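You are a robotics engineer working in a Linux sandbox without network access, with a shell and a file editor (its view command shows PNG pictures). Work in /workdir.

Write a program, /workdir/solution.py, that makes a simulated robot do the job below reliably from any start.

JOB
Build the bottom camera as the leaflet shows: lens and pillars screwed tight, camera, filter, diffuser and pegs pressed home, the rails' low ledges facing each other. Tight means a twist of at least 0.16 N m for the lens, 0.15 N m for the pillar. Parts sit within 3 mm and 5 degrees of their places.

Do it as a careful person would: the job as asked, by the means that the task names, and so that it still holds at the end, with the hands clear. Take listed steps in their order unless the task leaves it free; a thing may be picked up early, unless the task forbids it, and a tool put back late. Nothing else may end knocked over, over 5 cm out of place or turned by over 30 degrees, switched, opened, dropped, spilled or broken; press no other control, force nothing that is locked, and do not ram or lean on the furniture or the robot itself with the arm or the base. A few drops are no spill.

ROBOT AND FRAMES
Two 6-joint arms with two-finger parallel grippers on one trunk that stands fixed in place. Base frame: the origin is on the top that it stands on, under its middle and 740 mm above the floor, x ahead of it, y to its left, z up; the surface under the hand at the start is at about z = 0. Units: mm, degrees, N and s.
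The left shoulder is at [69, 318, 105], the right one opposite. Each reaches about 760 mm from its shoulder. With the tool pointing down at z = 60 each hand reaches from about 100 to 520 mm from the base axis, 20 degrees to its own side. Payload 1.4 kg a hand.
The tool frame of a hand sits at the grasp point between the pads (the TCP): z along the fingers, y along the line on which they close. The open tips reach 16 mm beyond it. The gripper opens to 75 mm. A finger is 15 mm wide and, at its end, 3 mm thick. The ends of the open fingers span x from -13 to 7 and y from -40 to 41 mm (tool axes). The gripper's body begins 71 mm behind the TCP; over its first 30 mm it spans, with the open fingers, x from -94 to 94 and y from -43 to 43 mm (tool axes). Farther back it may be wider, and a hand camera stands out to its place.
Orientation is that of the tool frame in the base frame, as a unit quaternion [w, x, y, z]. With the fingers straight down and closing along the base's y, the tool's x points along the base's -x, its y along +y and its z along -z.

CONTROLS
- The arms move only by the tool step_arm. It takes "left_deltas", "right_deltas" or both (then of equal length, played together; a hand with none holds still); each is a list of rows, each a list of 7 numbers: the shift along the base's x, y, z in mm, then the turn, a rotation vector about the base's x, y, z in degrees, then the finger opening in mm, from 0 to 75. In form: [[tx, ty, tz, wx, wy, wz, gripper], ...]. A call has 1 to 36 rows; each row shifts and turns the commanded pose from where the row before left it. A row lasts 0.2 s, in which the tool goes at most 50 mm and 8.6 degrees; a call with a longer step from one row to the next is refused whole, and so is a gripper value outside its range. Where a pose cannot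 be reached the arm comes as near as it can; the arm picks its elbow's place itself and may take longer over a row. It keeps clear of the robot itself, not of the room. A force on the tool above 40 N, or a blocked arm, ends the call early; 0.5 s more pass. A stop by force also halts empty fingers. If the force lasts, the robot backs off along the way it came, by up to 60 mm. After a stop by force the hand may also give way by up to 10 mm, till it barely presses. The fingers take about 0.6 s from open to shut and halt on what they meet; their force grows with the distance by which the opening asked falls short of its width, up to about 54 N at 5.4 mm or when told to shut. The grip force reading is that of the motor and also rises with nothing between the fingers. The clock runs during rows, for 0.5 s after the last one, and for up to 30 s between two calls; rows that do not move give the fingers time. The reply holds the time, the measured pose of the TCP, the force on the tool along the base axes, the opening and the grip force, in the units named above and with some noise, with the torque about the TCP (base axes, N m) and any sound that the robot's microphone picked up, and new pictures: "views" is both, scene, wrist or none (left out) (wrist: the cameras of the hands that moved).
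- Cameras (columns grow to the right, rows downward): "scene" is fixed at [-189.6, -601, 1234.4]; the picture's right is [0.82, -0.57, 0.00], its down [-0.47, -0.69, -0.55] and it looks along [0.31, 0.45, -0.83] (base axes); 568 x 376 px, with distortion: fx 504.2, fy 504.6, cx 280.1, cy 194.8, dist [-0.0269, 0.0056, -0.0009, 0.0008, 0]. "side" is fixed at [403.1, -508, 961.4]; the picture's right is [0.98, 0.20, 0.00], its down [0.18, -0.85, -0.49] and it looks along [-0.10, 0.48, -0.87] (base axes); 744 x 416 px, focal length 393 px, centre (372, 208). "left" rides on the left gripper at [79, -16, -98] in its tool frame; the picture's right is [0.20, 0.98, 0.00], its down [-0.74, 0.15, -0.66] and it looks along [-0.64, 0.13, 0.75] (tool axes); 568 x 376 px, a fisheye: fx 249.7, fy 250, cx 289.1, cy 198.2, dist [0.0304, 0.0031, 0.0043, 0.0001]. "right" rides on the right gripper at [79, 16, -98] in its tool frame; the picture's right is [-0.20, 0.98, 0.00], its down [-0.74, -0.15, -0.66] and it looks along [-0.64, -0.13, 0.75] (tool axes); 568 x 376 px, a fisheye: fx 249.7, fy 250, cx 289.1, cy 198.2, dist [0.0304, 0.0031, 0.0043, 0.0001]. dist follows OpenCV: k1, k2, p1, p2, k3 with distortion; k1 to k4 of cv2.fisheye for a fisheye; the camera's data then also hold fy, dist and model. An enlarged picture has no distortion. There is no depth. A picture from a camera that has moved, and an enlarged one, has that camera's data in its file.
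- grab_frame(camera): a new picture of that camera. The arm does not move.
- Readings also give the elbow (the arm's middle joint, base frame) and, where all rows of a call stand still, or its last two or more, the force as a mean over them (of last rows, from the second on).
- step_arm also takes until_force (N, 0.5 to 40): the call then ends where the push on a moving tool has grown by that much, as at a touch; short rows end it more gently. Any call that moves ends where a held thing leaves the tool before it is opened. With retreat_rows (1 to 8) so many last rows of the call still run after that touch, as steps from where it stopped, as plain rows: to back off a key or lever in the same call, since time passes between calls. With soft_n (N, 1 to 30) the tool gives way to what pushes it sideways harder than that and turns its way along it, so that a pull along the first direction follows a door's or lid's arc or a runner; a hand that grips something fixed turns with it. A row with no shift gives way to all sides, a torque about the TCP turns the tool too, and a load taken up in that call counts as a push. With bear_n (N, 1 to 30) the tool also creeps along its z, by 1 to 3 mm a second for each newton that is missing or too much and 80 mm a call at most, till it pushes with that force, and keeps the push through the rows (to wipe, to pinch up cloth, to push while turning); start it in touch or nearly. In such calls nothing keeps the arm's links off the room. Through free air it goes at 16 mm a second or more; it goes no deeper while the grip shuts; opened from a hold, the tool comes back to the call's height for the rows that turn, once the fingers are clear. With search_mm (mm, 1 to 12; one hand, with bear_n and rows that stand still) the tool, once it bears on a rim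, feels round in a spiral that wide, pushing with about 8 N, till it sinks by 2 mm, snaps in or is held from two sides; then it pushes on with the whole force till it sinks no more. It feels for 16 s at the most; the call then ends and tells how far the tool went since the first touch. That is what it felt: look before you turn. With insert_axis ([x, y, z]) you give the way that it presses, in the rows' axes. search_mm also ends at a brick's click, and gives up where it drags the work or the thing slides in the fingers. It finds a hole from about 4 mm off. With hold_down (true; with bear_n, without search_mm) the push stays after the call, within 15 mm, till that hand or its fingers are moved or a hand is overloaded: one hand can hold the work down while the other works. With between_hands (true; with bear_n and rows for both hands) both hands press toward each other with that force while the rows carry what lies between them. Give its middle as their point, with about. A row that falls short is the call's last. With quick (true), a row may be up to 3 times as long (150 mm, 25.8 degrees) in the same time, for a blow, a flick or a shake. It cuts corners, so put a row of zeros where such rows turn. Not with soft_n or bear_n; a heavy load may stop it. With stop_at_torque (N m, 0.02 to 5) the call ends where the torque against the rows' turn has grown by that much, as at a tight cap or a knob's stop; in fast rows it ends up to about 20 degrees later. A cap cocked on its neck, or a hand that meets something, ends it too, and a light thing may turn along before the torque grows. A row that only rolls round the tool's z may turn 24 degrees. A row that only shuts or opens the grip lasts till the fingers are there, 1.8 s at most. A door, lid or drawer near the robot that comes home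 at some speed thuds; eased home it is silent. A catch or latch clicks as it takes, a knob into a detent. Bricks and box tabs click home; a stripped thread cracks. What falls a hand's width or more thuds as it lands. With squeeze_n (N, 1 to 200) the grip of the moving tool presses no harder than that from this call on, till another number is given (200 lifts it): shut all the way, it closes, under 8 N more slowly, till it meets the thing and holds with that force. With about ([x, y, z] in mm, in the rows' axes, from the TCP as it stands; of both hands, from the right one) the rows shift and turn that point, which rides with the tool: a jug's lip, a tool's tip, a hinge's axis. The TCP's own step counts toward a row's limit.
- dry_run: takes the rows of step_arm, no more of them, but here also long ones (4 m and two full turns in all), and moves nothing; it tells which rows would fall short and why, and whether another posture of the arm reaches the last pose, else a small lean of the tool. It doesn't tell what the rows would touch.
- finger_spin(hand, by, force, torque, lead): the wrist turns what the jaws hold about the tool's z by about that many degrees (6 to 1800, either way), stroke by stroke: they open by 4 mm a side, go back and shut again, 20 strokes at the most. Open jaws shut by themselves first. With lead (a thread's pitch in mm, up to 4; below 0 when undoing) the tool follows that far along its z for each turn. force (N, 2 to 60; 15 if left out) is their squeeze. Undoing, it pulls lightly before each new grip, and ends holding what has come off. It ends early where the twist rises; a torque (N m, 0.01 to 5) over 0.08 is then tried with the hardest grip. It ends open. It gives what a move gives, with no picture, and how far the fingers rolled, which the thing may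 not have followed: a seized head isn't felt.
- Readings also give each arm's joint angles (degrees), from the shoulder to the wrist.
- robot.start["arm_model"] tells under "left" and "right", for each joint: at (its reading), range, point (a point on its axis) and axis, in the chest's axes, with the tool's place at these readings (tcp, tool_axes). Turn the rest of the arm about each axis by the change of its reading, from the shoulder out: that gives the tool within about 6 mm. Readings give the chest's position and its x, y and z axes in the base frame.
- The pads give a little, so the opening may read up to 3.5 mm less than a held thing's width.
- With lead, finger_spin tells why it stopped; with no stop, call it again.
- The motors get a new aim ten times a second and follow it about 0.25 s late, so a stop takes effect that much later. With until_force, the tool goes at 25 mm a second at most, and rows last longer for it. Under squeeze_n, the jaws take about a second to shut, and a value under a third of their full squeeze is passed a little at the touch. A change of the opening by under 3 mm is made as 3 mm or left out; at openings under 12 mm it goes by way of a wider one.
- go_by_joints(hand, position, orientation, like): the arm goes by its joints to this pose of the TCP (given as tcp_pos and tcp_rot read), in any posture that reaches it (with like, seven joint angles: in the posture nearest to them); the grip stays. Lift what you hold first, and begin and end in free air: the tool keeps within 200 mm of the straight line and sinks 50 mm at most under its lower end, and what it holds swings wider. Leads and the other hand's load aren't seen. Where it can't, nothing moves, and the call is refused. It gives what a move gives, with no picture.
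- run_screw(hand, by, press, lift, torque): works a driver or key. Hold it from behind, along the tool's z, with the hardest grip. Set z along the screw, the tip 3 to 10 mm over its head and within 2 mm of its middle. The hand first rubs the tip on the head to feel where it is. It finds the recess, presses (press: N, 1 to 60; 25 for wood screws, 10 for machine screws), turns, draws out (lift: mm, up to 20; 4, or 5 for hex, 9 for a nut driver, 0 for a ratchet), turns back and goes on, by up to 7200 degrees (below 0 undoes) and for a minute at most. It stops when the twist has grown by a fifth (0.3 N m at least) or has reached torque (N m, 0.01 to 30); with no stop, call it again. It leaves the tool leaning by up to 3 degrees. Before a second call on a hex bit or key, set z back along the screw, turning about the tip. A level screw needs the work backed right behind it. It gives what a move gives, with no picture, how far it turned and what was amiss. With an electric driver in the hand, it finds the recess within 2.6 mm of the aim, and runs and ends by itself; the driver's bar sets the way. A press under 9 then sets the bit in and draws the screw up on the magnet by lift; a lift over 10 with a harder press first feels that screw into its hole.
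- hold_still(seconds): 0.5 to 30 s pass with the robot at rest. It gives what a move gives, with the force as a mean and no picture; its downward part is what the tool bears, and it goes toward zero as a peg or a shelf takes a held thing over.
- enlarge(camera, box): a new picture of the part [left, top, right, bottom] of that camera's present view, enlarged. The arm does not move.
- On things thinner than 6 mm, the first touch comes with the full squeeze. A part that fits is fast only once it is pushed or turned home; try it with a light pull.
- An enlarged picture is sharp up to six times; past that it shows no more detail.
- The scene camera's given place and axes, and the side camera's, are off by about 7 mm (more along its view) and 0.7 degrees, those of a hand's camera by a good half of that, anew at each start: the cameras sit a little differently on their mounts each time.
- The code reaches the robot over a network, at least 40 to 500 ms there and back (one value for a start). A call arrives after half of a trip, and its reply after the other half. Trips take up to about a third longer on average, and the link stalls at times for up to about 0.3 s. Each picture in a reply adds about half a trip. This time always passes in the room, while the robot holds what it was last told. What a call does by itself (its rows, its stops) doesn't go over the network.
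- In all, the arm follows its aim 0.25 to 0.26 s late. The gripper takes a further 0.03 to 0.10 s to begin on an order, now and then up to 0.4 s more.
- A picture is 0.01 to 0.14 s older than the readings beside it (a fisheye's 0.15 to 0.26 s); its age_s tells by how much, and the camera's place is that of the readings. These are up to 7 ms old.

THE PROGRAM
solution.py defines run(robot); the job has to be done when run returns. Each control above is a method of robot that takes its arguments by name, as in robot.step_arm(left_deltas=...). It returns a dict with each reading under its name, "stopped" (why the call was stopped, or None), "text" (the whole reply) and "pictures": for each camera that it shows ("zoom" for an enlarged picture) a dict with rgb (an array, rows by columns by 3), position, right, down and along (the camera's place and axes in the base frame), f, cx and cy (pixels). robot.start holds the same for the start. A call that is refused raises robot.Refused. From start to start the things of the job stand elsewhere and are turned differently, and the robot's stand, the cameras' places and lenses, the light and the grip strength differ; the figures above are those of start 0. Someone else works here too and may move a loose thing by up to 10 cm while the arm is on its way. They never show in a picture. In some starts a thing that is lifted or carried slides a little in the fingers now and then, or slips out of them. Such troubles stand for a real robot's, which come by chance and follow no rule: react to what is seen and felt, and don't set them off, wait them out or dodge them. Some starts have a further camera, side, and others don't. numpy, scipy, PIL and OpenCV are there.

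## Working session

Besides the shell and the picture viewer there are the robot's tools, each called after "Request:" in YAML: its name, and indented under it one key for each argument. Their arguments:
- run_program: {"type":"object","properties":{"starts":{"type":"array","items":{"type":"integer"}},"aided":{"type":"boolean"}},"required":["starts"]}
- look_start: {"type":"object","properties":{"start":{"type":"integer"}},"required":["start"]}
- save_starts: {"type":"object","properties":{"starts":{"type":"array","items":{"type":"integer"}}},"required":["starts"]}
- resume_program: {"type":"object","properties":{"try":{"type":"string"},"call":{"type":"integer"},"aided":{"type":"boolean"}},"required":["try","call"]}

Start 0 reads:
t: 0.0
left_tcp_pos: [185.5, 628.8, 112.0]
left_tcp_rot: [-0.006, -0.01, 1.0, -0.002]
left_force: [0.3, 0.0, -0.3]
left_wrist_torque: [-0.02, -0.02, 0.02]
left_grip_width: 75.0
left_grasp_force: 0.1
left_joint angles: [-62.5, 22.3, 0.0, 80.9, 77.3, 90.5, -61.4]
left_elbow: [114.9, 407.1, 348.9]
right_tcp_pos: [397.7, -295.6, 122.1]
right_tcp_rot: [-0.01, 0.004, 1.0, 0.004]
right_force: [-0.6, 0.2, 0.3]
right_wrist_torque: [0.0, 0.0, 0.01]
right_grip_width: 75.0
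right_grasp_force: 0.0
right_joint angles: [0.4, 25.9, 0.0, 73.5, 81.8, 89.5, 0.8]
right_elbow: [195.0, -298.9, 342.0]
chest position: [0.2, 0.0, 104.8]
chest axes: [[1.0, 0.0, 0.0], [0.0, 1.0, 0.0], [0.0, 0.0, 1.0]]
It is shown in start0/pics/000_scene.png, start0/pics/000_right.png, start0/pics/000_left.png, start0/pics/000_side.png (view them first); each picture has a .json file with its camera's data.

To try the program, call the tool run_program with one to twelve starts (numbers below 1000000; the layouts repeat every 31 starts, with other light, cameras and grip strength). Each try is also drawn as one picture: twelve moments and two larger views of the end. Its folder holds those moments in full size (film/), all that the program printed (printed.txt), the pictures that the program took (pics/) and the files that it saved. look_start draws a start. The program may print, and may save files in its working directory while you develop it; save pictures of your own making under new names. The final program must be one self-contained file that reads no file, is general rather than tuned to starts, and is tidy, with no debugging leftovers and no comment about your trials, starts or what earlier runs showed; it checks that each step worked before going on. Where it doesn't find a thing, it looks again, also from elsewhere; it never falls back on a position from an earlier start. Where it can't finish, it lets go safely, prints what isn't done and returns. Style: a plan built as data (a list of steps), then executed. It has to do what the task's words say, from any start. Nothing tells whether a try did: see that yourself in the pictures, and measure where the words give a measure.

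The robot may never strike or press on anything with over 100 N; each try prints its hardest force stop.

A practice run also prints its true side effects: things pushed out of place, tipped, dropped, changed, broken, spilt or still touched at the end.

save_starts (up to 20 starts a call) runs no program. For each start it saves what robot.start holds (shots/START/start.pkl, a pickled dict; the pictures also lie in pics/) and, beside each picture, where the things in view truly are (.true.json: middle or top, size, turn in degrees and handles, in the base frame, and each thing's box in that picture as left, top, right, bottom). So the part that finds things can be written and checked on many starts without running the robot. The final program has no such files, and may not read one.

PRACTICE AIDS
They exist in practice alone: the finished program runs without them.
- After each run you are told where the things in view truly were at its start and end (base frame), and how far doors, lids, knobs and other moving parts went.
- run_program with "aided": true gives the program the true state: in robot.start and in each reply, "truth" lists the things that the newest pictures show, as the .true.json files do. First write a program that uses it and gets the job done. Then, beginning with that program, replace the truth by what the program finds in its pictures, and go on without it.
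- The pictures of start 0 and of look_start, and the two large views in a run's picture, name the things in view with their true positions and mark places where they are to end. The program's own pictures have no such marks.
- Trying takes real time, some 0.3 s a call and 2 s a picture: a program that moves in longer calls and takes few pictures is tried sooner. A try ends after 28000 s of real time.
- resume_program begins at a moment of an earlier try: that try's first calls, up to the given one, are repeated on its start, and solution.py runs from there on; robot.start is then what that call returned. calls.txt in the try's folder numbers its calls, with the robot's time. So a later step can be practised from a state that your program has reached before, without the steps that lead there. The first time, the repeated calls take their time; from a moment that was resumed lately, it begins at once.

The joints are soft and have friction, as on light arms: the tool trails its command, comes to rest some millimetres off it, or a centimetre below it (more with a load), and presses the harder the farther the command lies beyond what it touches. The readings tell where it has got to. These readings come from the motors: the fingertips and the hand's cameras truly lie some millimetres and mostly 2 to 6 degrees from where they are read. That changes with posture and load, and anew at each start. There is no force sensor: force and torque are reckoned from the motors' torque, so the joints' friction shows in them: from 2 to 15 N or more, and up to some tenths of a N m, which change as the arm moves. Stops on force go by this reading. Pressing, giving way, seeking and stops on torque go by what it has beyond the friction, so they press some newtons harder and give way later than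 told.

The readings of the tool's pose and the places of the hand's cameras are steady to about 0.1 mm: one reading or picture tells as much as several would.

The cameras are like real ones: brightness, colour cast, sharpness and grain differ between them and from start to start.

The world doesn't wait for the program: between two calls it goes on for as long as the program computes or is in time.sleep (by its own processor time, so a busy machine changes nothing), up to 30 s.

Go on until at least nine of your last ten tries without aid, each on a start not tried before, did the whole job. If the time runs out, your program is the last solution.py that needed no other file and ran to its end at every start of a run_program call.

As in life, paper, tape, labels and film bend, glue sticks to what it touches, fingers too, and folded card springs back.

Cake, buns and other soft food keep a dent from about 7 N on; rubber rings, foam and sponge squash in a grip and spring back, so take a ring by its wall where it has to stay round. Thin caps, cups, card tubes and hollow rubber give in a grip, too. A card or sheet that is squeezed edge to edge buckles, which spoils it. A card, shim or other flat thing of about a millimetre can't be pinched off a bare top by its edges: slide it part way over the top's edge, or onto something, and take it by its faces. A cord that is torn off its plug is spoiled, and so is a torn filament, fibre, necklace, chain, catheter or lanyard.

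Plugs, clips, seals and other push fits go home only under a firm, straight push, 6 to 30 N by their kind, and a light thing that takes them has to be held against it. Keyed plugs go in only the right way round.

```bash
cd /workdir; ls -laR . | head -100; nproc; free -g; python3 --version
```

```text
.:
total 16
drwxr-xr-x  4 agent agent 4096 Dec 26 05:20 .
drwxr-xr-x 22 root  root  4096 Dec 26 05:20 ..
drwxr-xr-x  2 agent agent 4096 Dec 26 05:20 pics
drwxr-xr-x  3 agent agent 4096 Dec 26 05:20 start0

./pics:
total 8
drwxr-xr-x 2 agent agent 4096 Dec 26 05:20 .
drwxr-xr-x 4 agent agent 4096 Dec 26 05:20 ..

./start0:
total 12
drwxr-xr-x 3 agent agent 4096 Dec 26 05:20 .
drwxr-xr-x 4 agent agent 4096 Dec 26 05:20 ..
drwxr-xr-x 2 agent agent 4096 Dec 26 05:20 pics

./start0/pics:
total 1424
drwxr-xr-x 2 agent agent   4096 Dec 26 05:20 .
drwxr-xr-x 3 agent agent   4096 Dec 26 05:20 ..
-rw-r--r-- 1 agent agent    269 Jan  1  1970 000_left.json
-rw-r--r-- 1 agent agent 327342 Jan  1  1970 000_left.png
-rw-r--r-- 1 agent agent    272 Jan  1  1970 000_right.json
-rw-r--r-- 1 agent agent 263460 Jan  1  1970 000_right.png
-rw-r--r-- 1 agent agent    276 Jan  1  1970 000_scene.json
-rw-r--r-- 1 agent agent 334467 Jan  1  1970 000_scene.png
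-rw-r--r-- 1 agent agent    195 Jan  1  1970 000_side.json
-rw-r--r-- 1 agent agent 499739 Jan  1  1970 000_side.png
2
               total        used        free      shared  buff/cache   available
Mem:               3           0           3           0           0           3
Swap:              0           0           0
Python 3.13.15
```

View /workdir/start0/pics/000_scene.png

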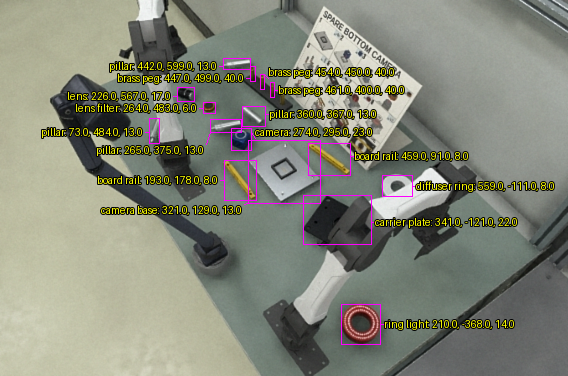

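View /workdir/start0/pics/000_side.png

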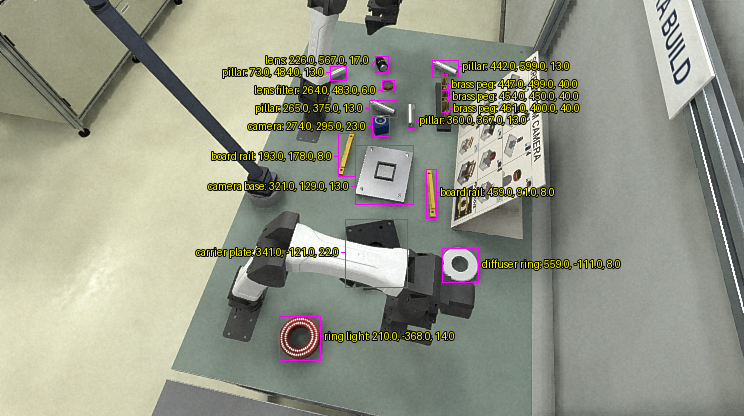

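View /workdir/start0/pics/000_right.png

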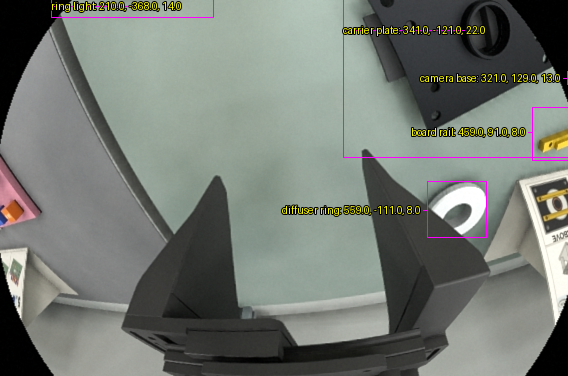

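View /workdir/start0/pics/000_left.png

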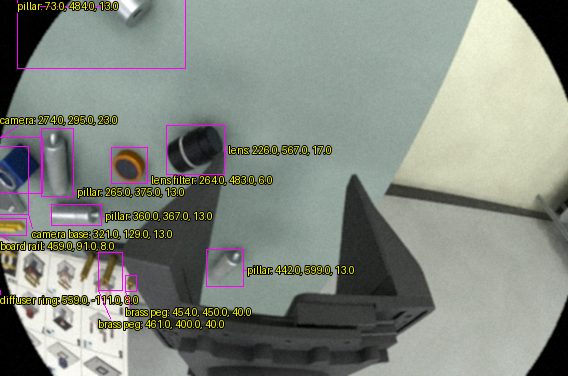

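Request:
save_starts:
  starts: [0,1,2,3,4,5,6,7,8,9,10,11,12,13,14,15]

```text
shots/0: start.pkl, pics/000_scene.true.json, pics/000_right.true.json, pics/000_left.true.json, pics/000_side.true.json
shots/1: start.pkl, pics/000_scene.true.json, pics/000_right.true.json, pics/000_left.true.json, pics/000_side.true.json
shots/2: start.pkl, pics/000_scene.true.json, pics/000_right.true.json, pics/000_left.true.json, pics/000_side.true.json
shots/3: start.pkl, pics/000_scene.true.json, pics/000_right.true.json, pics/000_left.true.json, pics/000_side.true.json
shots/4: start.pkl, pics/000_scene.true.json, pics/000_right.true.json, pics/000_left.true.json, pics/000_side.true.json
shots/5: start.pkl, pics/000_scene.true.json, pics/000_right.true.json, pics/000_left.true.json, pics/000_side.true.json
shots/6: start.pkl, pics/000_scene.true.json, pics/000_right.true.json, pics/000_left.true.json, pics/000_side.true.json
shots/7: start.pkl, pics/000_scene.true.json, pics/000_right.true.json, pics/000_left.true.json, pics/000_side.true.json
shots/8: start.pkl, pics/000_scene.true.json, pics/000_right.true.json, pics/000_left.true.json, pics/000_side.true.json
shots/9: start.pkl, pics/000_scene.true.json, pics/000_right.true.json, pics/000_left.true.json, pics/000_side.true.json
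shots/10: start.pkl, pics/000_scene.true.json, pics/000_right.true.json, pics/000_left.true.json, pics/000_side.true.json
shots/11: start.pkl, pics/000_scene.true.json, pics/000_right.true.json, pics/000_left.true.json, pics/000_side.true.json
shots/12: start.pkl, pics/000_scene.true.json, pics/000_right.true.json, pics/000_left.true.json, pics/000_side.true.json
shots/13: start.pkl, pics/000_scene.true.json, pics/000_right.true.json, pics/000_left.true.json, pics/000_side.true.json
shots/14: start.pkl, pics/000_scene.true.json, pics/000_right.true.json, pics/000_left.true.json, pics/000_side.true.json
shots/15: start.pkl, pics/000_scene.true.json, pics/000_right.true.json, pics/000_left.true.json, pics/000_side.true.json
```

```bash
cd /workdir; cat start0/pics/*.json; ls -R shots | head -40; pip list 2>/dev/null
```

```text
{"position": [109.2, 611.0, 211.2], "right": [-0.2218, 0.9751, 0.0004], "down": [0.7428, 0.1688, 0.6479], "along": [0.6317, 0.144, -0.7617], "f": 249.7, "cx": 289.1, "cy": 198.2, "fy": 250.0, "dist": [0.0304, 0.0031, 0.0043, 0.0001], "model": "fisheye", "age_s": 0.181}{"position": [320.9, -279.9, 222.0], "right": [0.2107, 0.9775, 0.0047], "down": [0.7507, -0.1649, 0.6398], "along": [0.6262, -0.1313, -0.7685], "f": 249.7, "cx": 289.1, "cy": 198.2, "fy": 250.0, "dist": [0.0304, 0.0031, 0.0043, 0.0001], "model": "fisheye", "age_s": 0.194}{"position": [-189.6, -601.0, 1234.4], "right": [0.824, -0.5666, 0.0], "down": [-0.4725, -0.6872, -0.5519], "along": [0.3127, 0.4547, -0.8339], "f": 504.2, "cx": 280.1, "cy": 194.8, "fy": 504.6, "dist": [-0.0269, 0.0056, -0.0009, 0.0008, 0], "model": "radial", "age_s": 0.017}{"position": [403.1, -508.0, 961.4], "right": [0.9793, 0.2022, 0.0], "down": [0.1762, -0.8536, -0.4902], "along": [-0.0991, 0.4801, -0.8716], "f":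 393.2, "cx": 372.0, "cy": 208.0, "age_s": 0.045}shots:
0
1
10
11
12
13
14
15
2
3
4
5
6
7
8
9

shots/0:
pics
start.pkl

shots/0/pics:
000_left.json
000_left.png
000_left.true.json
000_right.json
000_right.png
000_right.true.json
000_scene.json
000_scene.png
000_scene.true.json
000_side.json
000_side.png
000_side.true.json

shots/1:
pics
start.pkl
```

```bash
cd /workdir; cat > solution.py <<'EOF'
import numpy as np, cv2
def save(name, p):
    cv2.imwrite(name, cv2.cvtColor(p['rgb'], cv2.COLOR_RGB2BGR))
def run(robot):
    print(dir(robot))
    for i,(cam,box) in enumerate([('scene',[270,0,450,180]),('scene',[300,5,390,95]),('scene',[340,40,430,130]),('scene',[290,60,380,150]),('scene',[320,90,410,180]),
        ('side',[440,40,560,250]),('scene',[210,110,370,250]),('side',[320,40,470,160]),('side',[320,120,470,240]),('left',[0,200,200,376])]):
        r = robot.enlarge(camera=cam, box=box)
        p = r['pictures']['zoom']
        print(i, {k:(v if k!='rgb' else v.shape) for k,v in p.items()}, r['t'] if 't' in r else None)
        print(r['text'])
    print(robot.start.get('truth'))
EOF
python3 -c "
import pickle,cv2,numpy as np
ims=[]
for i in range(16):
    d=pickle.load(open(f'shots/{i}/start.pkl','rb'))
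    print(i,list(d['pictures']),d['left_tcp_pos'],d['right_tcp_pos'],d['chest position'],d['pictures']['scene']['position'],d['pictures']['scene']['rgb'].shape, d['pictures']['left']['rgb'].shape, d['pictures']['left']['f'])
    ims.append(cv2.resize(d['pictures']['scene']['rgb'][:,:,::-1],(568,376)))
cv2.imwrite('pics/m0.png',np.vstack([np.hstack(ims[r*3:r*3+3]) for r in range(3)]))
"
```

```text
0 ['scene', 'right', 'left', 'side'] [185.5, 628.8, 112.0] [397.7, -295.6, 122.1] [0.2, 0.0, 104.8] [-189.6 -601.  1234.4] (376, 568, 3) (376, 568, 3) 249.7
1 ['scene', 'right', 'left', 'side'] [186.7, 629.7, 109.6] [397.3, -295.0, 122.6] [0.0, -0.1, 104.9] [-288.5 -914.3 1424.2] (376, 568, 3) (376, 568, 3) 249.7
2 ['scene', 'right', 'left', 'side'] [186.9, 630.2, 108.9] [397.4, -295.3, 122.2] [0.0, -0.0, 105.1] [ -38.1 -320.5  969.8] (376, 568, 3) (376, 568, 3) 249.7
3 ['scene', 'right', 'left', 'side'] [225.0, 613.9, 109.6] [398.4, -294.8, 122.3] [0.1, -0.1, 104.9] [-370.8 -608.9 1122.2] (376, 568, 3) (376, 568, 3) 249.7
4 ['scene', 'right', 'left', 'side'] [397.4, 294.4, 114.7] [398.4, -295.7, 122.0] [0.2, -0.1, 105.0] [ -403.3 -1649.8  1027.3] (376, 568, 3) (376, 568, 3) 249.7
5 ['scene', 'right', 'left', 'side'] [395.2, 294.9, 116.7] [398.3, -294.3, 122.0] [0.1, -0.0, 105.0] [-770.2 1517.5 1299.1] (376, 568, 3) (376, 568, 3) 249.7
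6 ['scene', 'right', 'left', 'side'] [397.3, 294.2, 114.2] [397.9, -294.0, 122.1] [0.2, -0.1, 105.0] [-171.   176.2  930.7] (376, 568, 3) (376, 568, 3) 249.7
7 ['scene', 'right', 'left', 'side'] [194.6, 523.2, 120.1] [398.1, -295.9, 122.4] [-0.2, -0.0, 105.1] [ -82.3 -492.9  903.5] (376, 568, 3) (376, 568, 3) 249.7
8 ['scene', 'right', 'left', 'side'] [397.4, 294.8, 114.6] [398.9, -295.2, 122.0] [-0.0, -0.0, 104.9] [570.2 430.1 972.9] (376, 568, 3) (376, 568, 3) 249.7
9 ['scene', 'right', 'left', 'side'] [396.9, 294.4, 114.5] [397.8, -294.7, 121.9] [-0.1, -0.1, 105.1] [-219.8  280.   883.6] (376, 568, 3) (376, 568, 3) 249.7
10 ['scene', 'right', 'left', 'side'] [398.2, 294.2, 114.0] [397.8, -294.6, 121.9] [-0.1, -0.0, 104.9] [-265.1  426.   698.7] (376, 568, 3) (376, 568, 3) 249.7
11 ['scene', 'right', 'left', 'side'] [306.2, 295.0, 136.9] [397.9, -294.7, 122.1] [0.0, -0.0, 104.9] [-468.8  116.6 1187.9] (376, 568, 3) (376, 568, 3) 249.7
12 ['scene', 'right', 'left', 'side'] [398.1, 294.7, 114.2] [397.7, -294.7, 122.0] [0.0, 0.0, 105.0] [ -462.3 -1013.8   855.4] (376, 568, 3) (376, 568, 3) 249.7
13 ['scene', 'right', 'left', 'side'] [398.0, 293.8, 114.5] [397.9, -295.1, 121.5] [-0.0, -0.1, 104.8] [-4.000e-01  2.953e+02  9.616e+02] (376, 568, 3) (376, 568, 3) 249.7
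14 ['scene', 'right', 'left', 'side'] [397.8, 293.7, 114.1] [398.4, -294.3, 121.7] [0.1, -0.1, 104.9] [ -468.1 -1320.2  1171.4] (376, 568, 3) (376, 568, 3) 249.7
15 ['scene', 'right', 'left', 'side'] [190.9, 629.2, 109.7] [397.2, -294.9, 122.4] [-0.1, -0.1, 104.9] [618.5 954.7 709.1] (376, 568, 3) (376, 568, 3) 249.7
```

Request:
run_program:
  starts: [0]
  aided: true

```text
start 0: the program ran to its end; ended at 2 s after 10 calls; force stops 0; side effects: none; picture: runs/002_start0/film.png
truly, at the start (base frame, mm): camera base middle [321.0, 129.0, 13.0], turned -90.0 degrees; carrier plate middle [341.0, -121.0, 22.0], turned -67.0 degrees; ring light middle [210.0, -368.0, 14.0], turned 118.0 degrees; board rail middle [193.0, 178.0, 8.0], turned -90.0 degrees; board rail middle [459.0, 91.0, 8.0], turned -78.0 degrees; camera middle [274.0, 295.0, 23.0], turned 29.0 degrees; lens middle [226.0, 567.0, 17.0], turned 123.0 degrees; lens filter middle [264.0, 483.0, 6.0], turned 12.0 degrees; pillar middle [265.0, 375.0, 13.0], turned 160.0 degrees; pillar middle [360.0, 367.0, 13.0], turned 99.0 degrees; pillar middle [73.0, 484.0, 13.0], turned -133.0 degrees; pillar middle [442.0, 599.0, 13.0], turned 156.0 degrees; diffuser ring middle [559.0, -111.0, 8.0], turned -87.0 degrees; brass peg middle [447.0, 499.0, 40.0], turned -82.0 degrees; brass peg middle [454.0, 450.0, 40.0], turned -82.0 degrees; brass peg middle [461.0, 400.0, 40.0], turned -82.0 degrees
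truly, at the end (base frame, mm): camera base middle [321.0, 129.0, 13.0], turned -90.0 degrees; carrier plate middle [341.0, -121.0, 22.0], turned -67.0 degrees; ring light middle [210.0, -368.0, 14.0], turned 118.0 degrees; board rail middle [193.0, 178.0, 8.0], turned -90.0 degrees; board rail middle [459.0, 91.0, 8.0], turned -78.0 degrees; camera middle [274.0, 295.0, 23.0], turned 29.0 degrees; lens middle [226.0, 567.0, 17.0], turned 123.0 degrees; lens filter middle [264.0, 483.0, 6.0], turned 12.0 degrees; pillar middle [265.0, 375.0, 13.0], turned 160.0 degrees; pillar middle [360.0, 367.0, 13.0], turned 99.0 degrees; pillar middle [73.0, 484.0, 13.0], turned -133.0 degrees; pillar middle [442.0, 599.0, 13.0], turned 156.0 degrees; diffuser ring middle [559.0, -111.0, 8.0], turned -87.0 degrees; brass peg middle [447.0, 499.0, 40.0], turned -82.0 degrees; brass peg middle [454.0, 450.0, 40.0], turned -82.0 degrees; brass peg middle [461.0, 400.0, 40.0], turned -82.0 degrees
n f, cx and cy of its own
9 {'position': array([108.9, 611. , 211.2]), 'right': array([-2.227e-01,  9.749e-01,  4.000e-04]), 'down': array([0.7427, 0.1695, 0.6478]), 'along': array([ 0.6314,  0.1446, -0.7618]), 'f': 265.8, 'cx': 569.8, 'cy': -2.1, 'age_s': 0.188, 'rgb': (568, 568, 3)} None
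1.06 times; it has an f, cx and cy of its own
[{'name': 'camera base', 'centre': [321.0, 129.0, 13.0], 'size': [176.0, 140.0, 26.0], 'yaw': -90.0, 'tilt': 0, 'foot_top_z': [0.0, 26.0]}, {'name': 'carrier plate', 'centre': [341.0, -121.0, 22.0], 'size': [168.0, 132.0, 16.0], 'yaw': -67.0, 'tilt': 0, 'foot_top_z': [14.0, 30.0]}, {'name': 'ring light', 'centre': [210.0, -368.0, 14.0], 'size': [92.0, 92.0, 28.0], 'yaw': 118.0, 'tilt': 0, 'foot_top_z': [0.0, 28.0]}, {'name': 'board rail', 'centre': [193.0, 178.0, 8.0], 'size': [156.0, 14.0, 16.0], 'yaw': -90.0, 'tilt': 0, 'foot_top_z': [0.0, 16.0]}, {'name': 'board rail', 'centre': [459.0, 91.0, 8.0], 'size': [156.0, 14.0, 16.0], 'yaw': -78.0, 'tilt': 0, 'foot_top_z': [0.0, 16.0]}, {'name': 'camera', 'centre': [274.0, 295.0, 23.0], 'size': [44.0, 44.0, 45.0], 'yaw': 29.0, 'tilt': 0, 'foot_top_z': [0.0, 45.0]}, {'name': 'lens', 'centre': [226.0, 567.0, 17.0], 'size': [34.0, 34.0, 48.0], 'yaw': 123.0, 'tilt': 90, 'foot_top_z': [0.0, 34.0]}, {'name': 'lens filter', 'centre': [264.0, 483.0, 6.0], 'size': [38.0, 38.0, 12.0], 'yaw': 12.0, 'tilt': 0, 'foot_top_z': [0.0, 12.0]}, {'name': 'pillar', 'centre': [265.0, 375.0, 13.0], 'size': [26.0, 26.0, 93.0], 'yaw': 160.0, 'tilt': 90, 'foot_top_z': [0.0, 26.0]}, {'name': 'pillar', 'centre': [360.0, 367.0, 13.0], 'size': [26.0, 26.0, 93.0], 'yaw': 99.0, 'tilt': 90, 'foot_top_z': [0.0, 26.0]}, {'name': 'pillar', 'centre': [73.0, 484.0, 13.0], 'size': [26.0, 26.0, 93.0], 'yaw': -133.0, 'tilt': 90, 'foot_top_z': [0.0, 26.0]}, {'name': 'pillar', 'centre': [442.0, 599.0, 13.0], 'size': [26.0, 26.0, 93.0], 'yaw': 156.0, 'tilt': 90, 'foot_top_z': [0.0, 26.0]}, {'name': 'diffuser ring', 'centre': [559.0, -111.0, 8.0], 'size': [92.0, 92.0, 16.0], 'yaw': -87.0, 'tilt': 0, 'foot_top_z': [0.0, 16.0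]}, {'name': 'brass peg', 'centre': [447.0, 499.0, 40.0], 'size': [14.0, 14.0, 67.0], 'yaw': -82.0, 'tilt': 0, 'foot_top_z': [6.0, 73.0]}, {'name': 'brass peg', 'centre': [454.0, 450.0, 40.0], 'size': [14.0, 14.0, 67.0], 'yaw': -82.0, 'tilt': 0, 'foot_top_z': [6.0, 73.0]}, {'name': 'brass peg', 'centre': [461.0, 400.0, 40.0], 'size': [14.0, 14.0, 67.0], 'yaw': -82.0, 'tilt': 0, 'foot_top_z': [6.0, 73.0]}]
```

View /workdir/pics/m0.png

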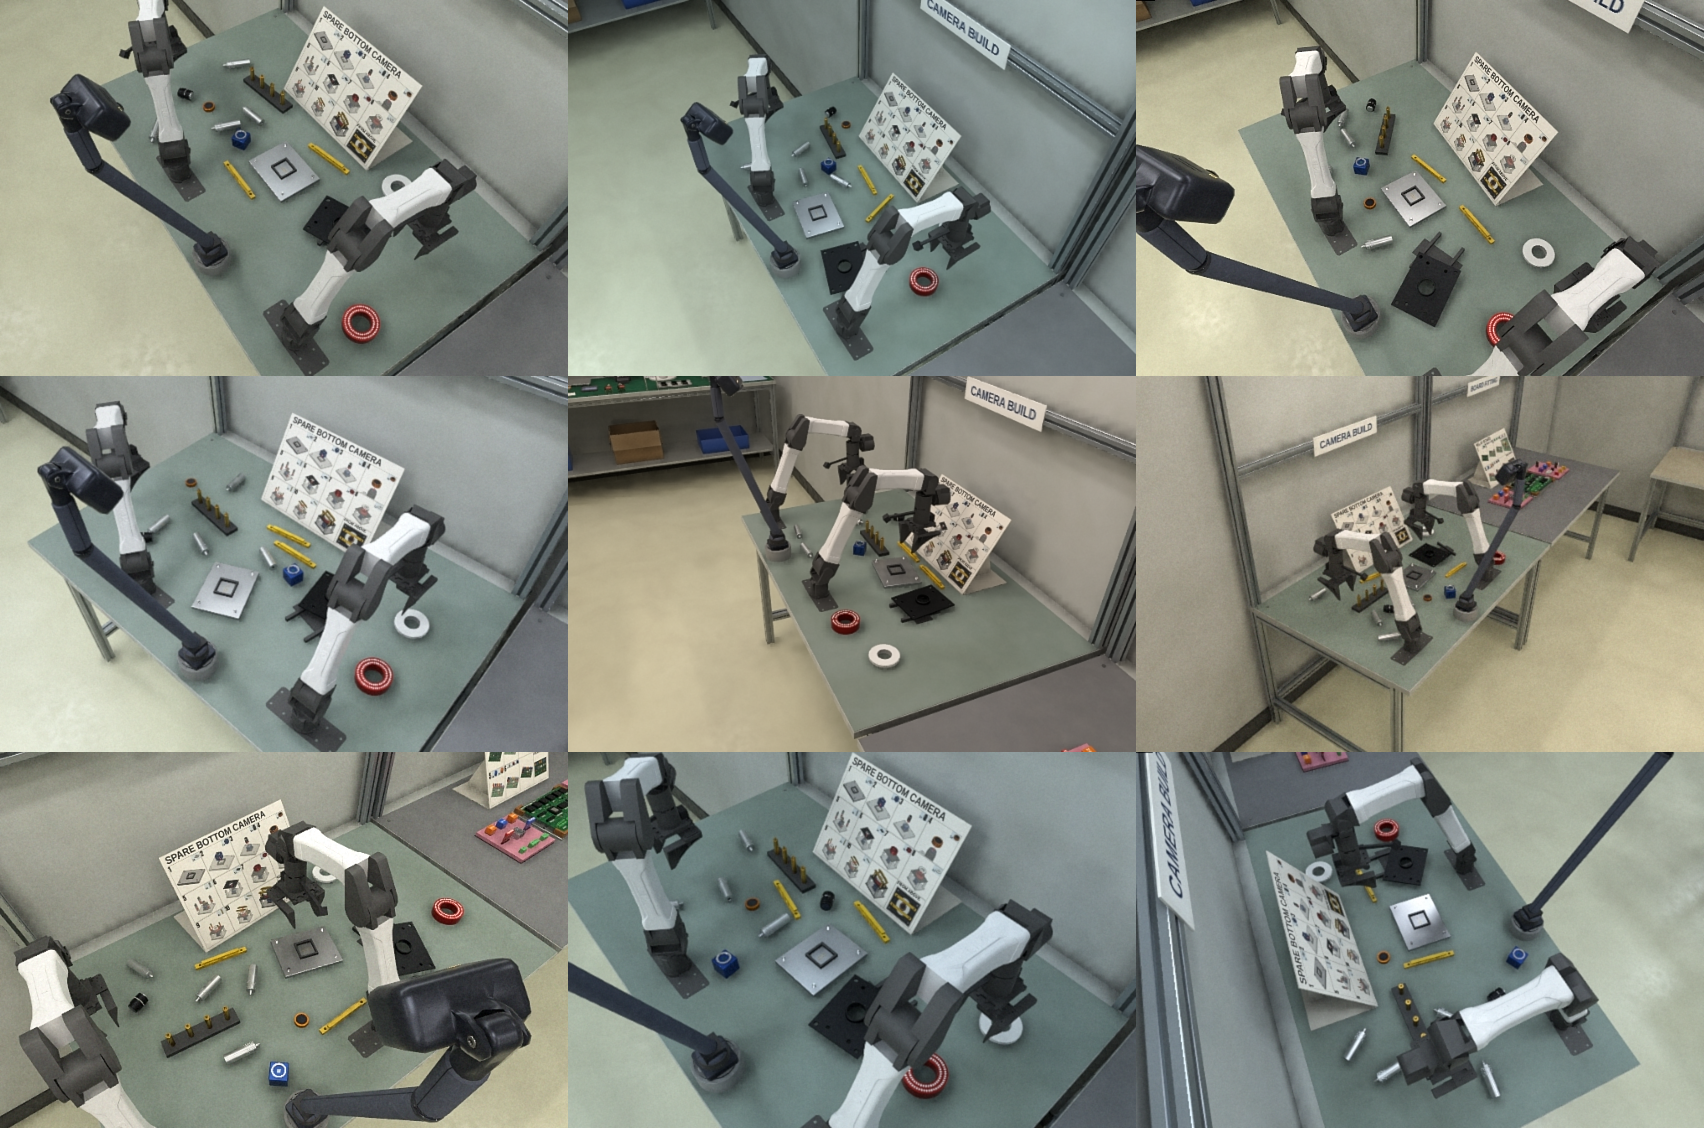

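```bash
cd /workdir; ls -R runs; cat runs/002_start0/printed.txt | head -30; cat runs/002_start0/calls.txt
```

```text
runs:
002_start0

runs/002_start0:
calls.txt
film
film.png
pics
printed.txt
solution.py

runs/002_start0/film:
00_0s.png
01_0s.png
02_0s.png
03_0s.png
04_0s.png
05_0s.png
06_2s.png
07_2s.png
08_2s.png
09_2s.png
10_2s.png
11_2s.png

runs/002_start0/pics:
000_left.json
000_left.png
000_right.json
000_right.png
000_scene.json
000_scene.png
000_side.json
000_side.png
001_zoom.json
001_zoom.png
002_zoom.json
002_zoom.png
003_zoom.json
003_zoom.png
004_zoom.json
004_zoom.png
005_zoom.json
005_zoom.png
006_zoom.json
006_zoom.png
007_zoom.json
007_zoom.png
008_zoom.json
008_zoom.png
009_zoom.json
009_zoom.png
010_zoom.json
010_zoom.png
['Refused', '__class__', '__delattr__', '__dict__', '__dir__', '__doc__', '__eq__', '__firstlineno__', '__format__', '__ge__', '__getattr__', '__getattribute__', '__getstate__', '__gt__', '__hash__', '__init__', '__init_subclass__', '__le__', '__lt__', '__module__', '__ne__', '__new__', '__reduce__', '__reduce_ex__', '__repr__', '__setattr__', '__sizeof__', '__static_attributes__', '__str__', '__subclasshook__', '__weakref__', '_answer', '_n', 'start']
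0 {'position': array([-189.6, -601. , 1234.4]), 'right': array([ 0.824 , -0.5666,  0.    ]), 'down': array([-0.4725, -0.6872, -0.5519]), 'along': array([ 0.3127,  0.4547, -0.8339]), 'f': 1050.0, 'cx': 116.7, 'cy': 407.2, 'age_s': 0.044, 'rgb': (377, 568, 3)} None
2.08 times; it has an f, cx and cy of its own
1 {'position': array([-189.6, -601. , 1234.4]), 'right': array([ 0.824 , -0.5666,  0.    ]), 'down': array([-0.4725, -0.6872, -0.5519]), 'along': array([ 0.3127,  0.4547, -0.8339]), 'f': 2097.1, 'cx': 13.2, 'cy': 791.4, 'age_s': 0.034, 'rgb': (377, 568, 3)} None
4.16 times; it has an f, cx and cy of its own
2 {'position': array([-189.6, -601. , 1234.4]), 'right': array([ 0.824 , -0.5666,  0.    ]), 'down': array([-0.4725, -0.6872, -0.5519]), 'along': array([ 0.3127,  0.4547, -0.8339]), 'f': 2099.0, 'cx': -153.8, 'cy': 646.0, 'age_s': 0.024, 'rgb': (377, 568, 3)} None
4.16 times; it has an f, cx and cy of its own
3 {'position': array([-189.6, -601. , 1234.4]), 'right': array([ 0.824 , -0.5666,  0.    ]), 'down': array([-0.4725, -0.6872, -0.5519]), 'along': array([ 0.3127,  0.4547, -0.8339]), 'f': 2104.9, 'cx': 54.2, 'cy': 563.3, 'age_s': 0.015, 'rgb': (377, 568, 3)} None
4.17 times; it has an f, cx and cy of its own
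4 {'position': array([-189.6, -601. , 1234.4]), 'right': array([ 0.824 , -0.5666,  0.    ]), 'down': array([-0.4725, -0.6872, -0.5519]), 'along': array([ 0.3127,  0.4547, -0.8339]), 'f': 2106.9, 'cx': -71.4, 'cy': 438.2, 'age_s': 0.025, 'rgb': (377, 568, 3)} None
4.18 times; it has an f, cx and cy of its own
5 {'position': array([ 403.1, -508. ,  961.4]), 'right': array([0.9793, 0.2022, 0.    ]), 'down': array([ 0.1762, -0.8536, -0.4902]), 'along': array([-0.0991,  0.4801, -0.8716]), 'f': 778.9, 'cx': 118.4, 'cy': 332.8, 'age_s': 0.034, 'rgb': (416, 744, 3)} None
1.98 times; it has an f, cx and cy of its own
6 {'position': array([-189.6, -601. , 1234.4]), 'right': array([ 0.824 , -0.5666,  0.    ]), 'down': array([-0.4725, -0.6872, -0.5519]), 'along': array([ 0.3127,  0.4547, -0.8339]), 'f': 1355.3, 'cx': 257.4, 'cy': 227.9, 'age_s': 0.036, 'rgb': (377, 568, 3)} None
2.69 times; it has an f, cx and cy of its own
7 {'position': array([ 403.1, -508. ,  961.4]), 'right': array([0.9793, 0.2022, 0.    ]), 'down': array([ 0.1762, -0.8536, -0.4902]), 'along': array([-0.0991,  0.4801, -0.8716]), 'f': 1363.1, 'cx': 292.3, 'cy': 582.4, 'age_s': 0.022, 'rgb': (416, 744, 3)} None
3.47 times; it has an f, cx and cy of its own
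8 {'position': array([ 403.1, -508. ,  961.4]), 'right': array([0.9793, 0.2022, 0.    ]), 'down': array([ 0.1762, -0.8536, -0.4902]), 'along': array([-0.0991,  0.4801, -0.8716]), 'f': 1363.1, 'cx': 292.3, 'cy': 305.1, 'age_s': 0.042, 'rgb': (416, 744, 3)} None
3.47 times; it has an f, cx and cy of its own
9 {'position': array([108.9, 611. , 211.2]), 'right': array([-2.227e-01,  9.749e-01,  4.000e-04]), 'down': array([0.7427, 0.1695, 0.6478]), 'along': array([ 0.6314,  0.1446, -0.7618]), 'f': 265.8, 'cx': 569.8, 'cy': -2.1, 'age_s': 0.188, 'rgb': (568, 568, 3)} None
1.06 times; it has an f, cx and cy of its own
[{'name': 'camera base', 'centre': [321.0, 129.0, 13.0], 'size': [176.0, 140.0, 26.0], 'yaw': -90.0, 'tilt': 0, 'foot_top_z': [0.0, 26.0]}, {'name': 'carrier plate', 'centre': [341.0, -121.0, 22.0], 'size': [168.0, 132.0, 16.0], 'yaw': -67.0, 'tilt': 0, 'foot_top_z': [14.0, 30.0]}, {'name': 'ring light', 'centre': [210.0, -368.0, 14.0], 'size': [92.0, 92.0, 28.0], 'yaw': 118.0, 'tilt': 0, 'foot_top_z': [0.0, 28.0]}, {'name': 'board rail', 'centre': [193.0, 178.0, 8.0], 'size': [156.0, 14.0, 16.0], 'yaw': -90.0, 'tilt': 0, 'foot_top_z': [0.0, 16.0]}, {'name': 'board rail', 'centre': [459.0, 91.0, 8.0], 'size': [156.0, 14.0, 16.0], 'yaw': -78.0, 'tilt': 0, 'foot_top_z': [0.0, 16.0]}, {'name': 'camera', 'centre': [274.0, 295.0, 23.0], 'size': [44.0, 44.0, 45.0], 'yaw': 29.0, 'tilt': 0, 'foot_top_z': [0.0, 45.0]}, {'name': 'lens', 'centre': [226.0, 567.0, 17.0], 'size': [34.0, 34.0, 48.0], 'yaw': 123.0, 'tilt': 90, 'foot_top_z': [0.0, 34.0]}, {'name': 'lens filter', 'centre': [264.0, 483.0, 6.0], 'size': [38.0, 38.0, 12.0], 'yaw': 12.0, 'tilt': 0, 'foot_top_z': [0.0, 12.0]}, {'name': 'pillar', 'centre': [265.0, 375.0, 13.0], 'size': [26.0, 26.0, 93.0], 'yaw': 160.0, 'tilt':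 90, 'foot_top_z': [0.0, 26.0]}, {'name': 'pillar', 'centre': [360.0, 367.0, 13.0], 'size': [26.0, 26.0, 93.0], 'yaw': 99.0, 'tilt': 90, 'foot_top_z': [0.0, 26.0]}, {'name': 'pillar', 'centre': [73.0, 484.0, 13.0], 'size': [26.0, 26.0, 93.0], 'yaw': -133.0, 'tilt': 90, 'foot_top_z': [0.0, 26.0]}, {'name': 'pillar', 'centre': [442.0, 599.0, 13.0], 'size': [26.0, 26.0, 93.0], 'yaw': 156.0, 'tilt': 90, 'foot_top_z': [0.0, 26.0]}, {'name': 'diffuser ring', 'centre': [559.0, -111.0, 8.0], 'size': [92.0, 92.0, 16.0], 'yaw': -87.0, 'tilt': 0, 'foot_top_z': [0.0, 16.0]}, {'name': 'brass peg', 'centre': [447.0, 499.0, 40.0], 'size': [14.0, 14.0, 67.0], 'yaw': -82.0, 'tilt': 0, 'foot_top_z': [6.0, 73.0]}, {'name': 'brass peg', 'centre': [454.0, 450.0, 40.0], 'size': [14.0, 14.0, 67.0], 'yaw': -82.0, 'tilt': 0, 'foot_top_z': [6.0, 73.0]}, {'name': 'brass peg', 'centre': [461.0, 400.0, 40.0], 'size': [14.0, 14.0, 67.0], 'yaw': -82.0, 'tilt': 0, 'foot_top_z': [6.0, 73.0]}]
1 0.2 s enlarge
2 0.5 s enlarge
3 0.6 s enlarge
4 0.8 s enlarge
5 1.0 s enlarge
6 1.2 s enlarge
7 1.4 s enlarge
8 1.6 s enlarge
9 1.9 s enlarge
10 2.1 s enlarge
```

View /workdir/runs/002_start0/film.png

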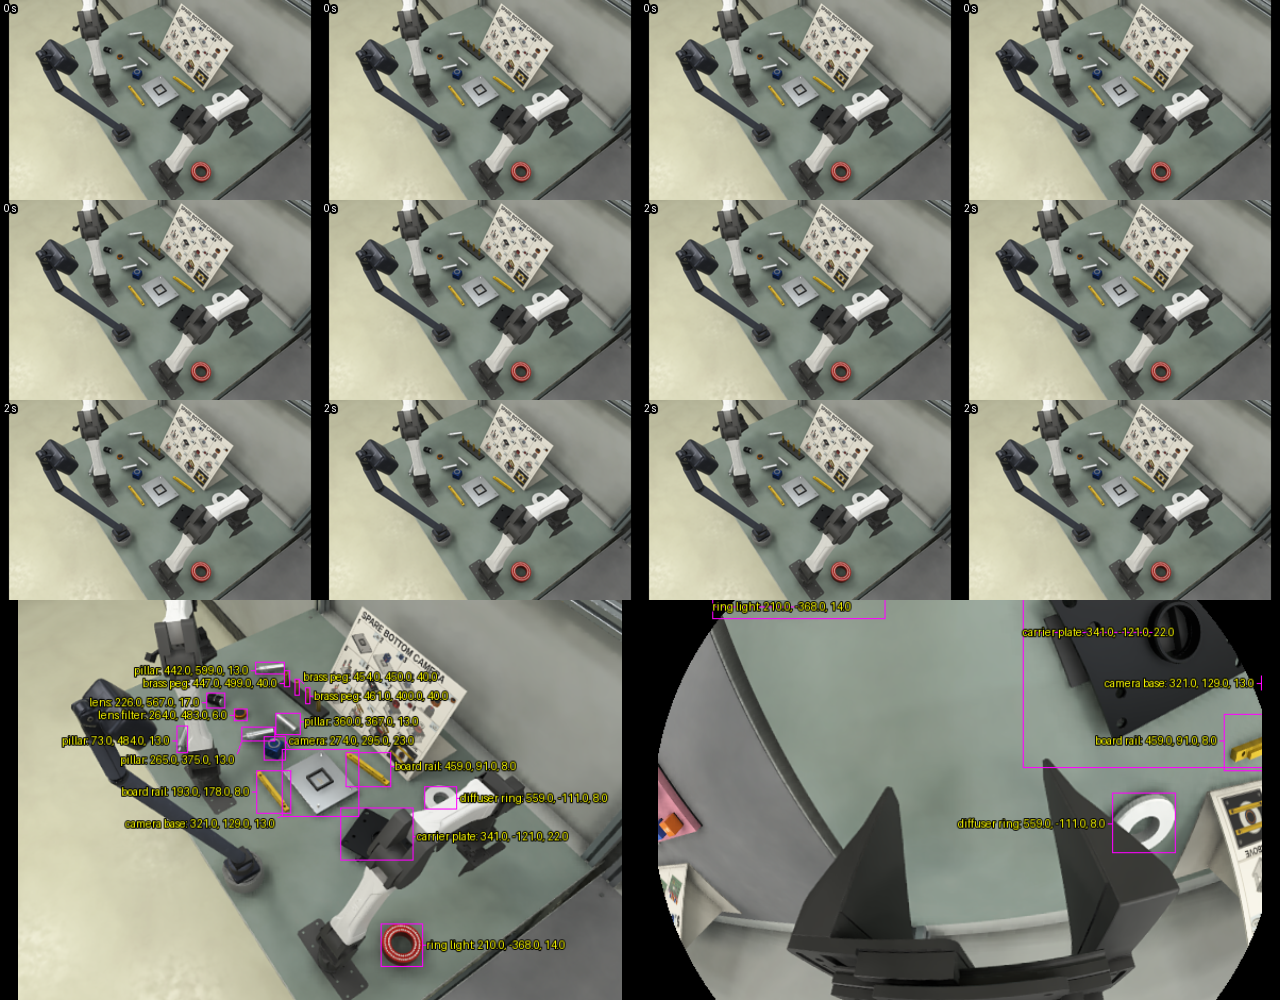

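```bash
cd /workdir; python3 -c "
import cv2,numpy as np
p='runs/002_start0/pics/%03d_zoom.png'
ims=[cv2.imread(p%i) for i in (2,3,4,5,1,7)]
cv2.imwrite('pics/m1.png',cv2.resize(np.vstack([np.hstack(ims[r*2:r*2+2]) for r in range(3)]),None,fx=1.4,fy=1.4,interpolation=cv2.INTER_CUBIC))
"
```

```text
(no output)
```

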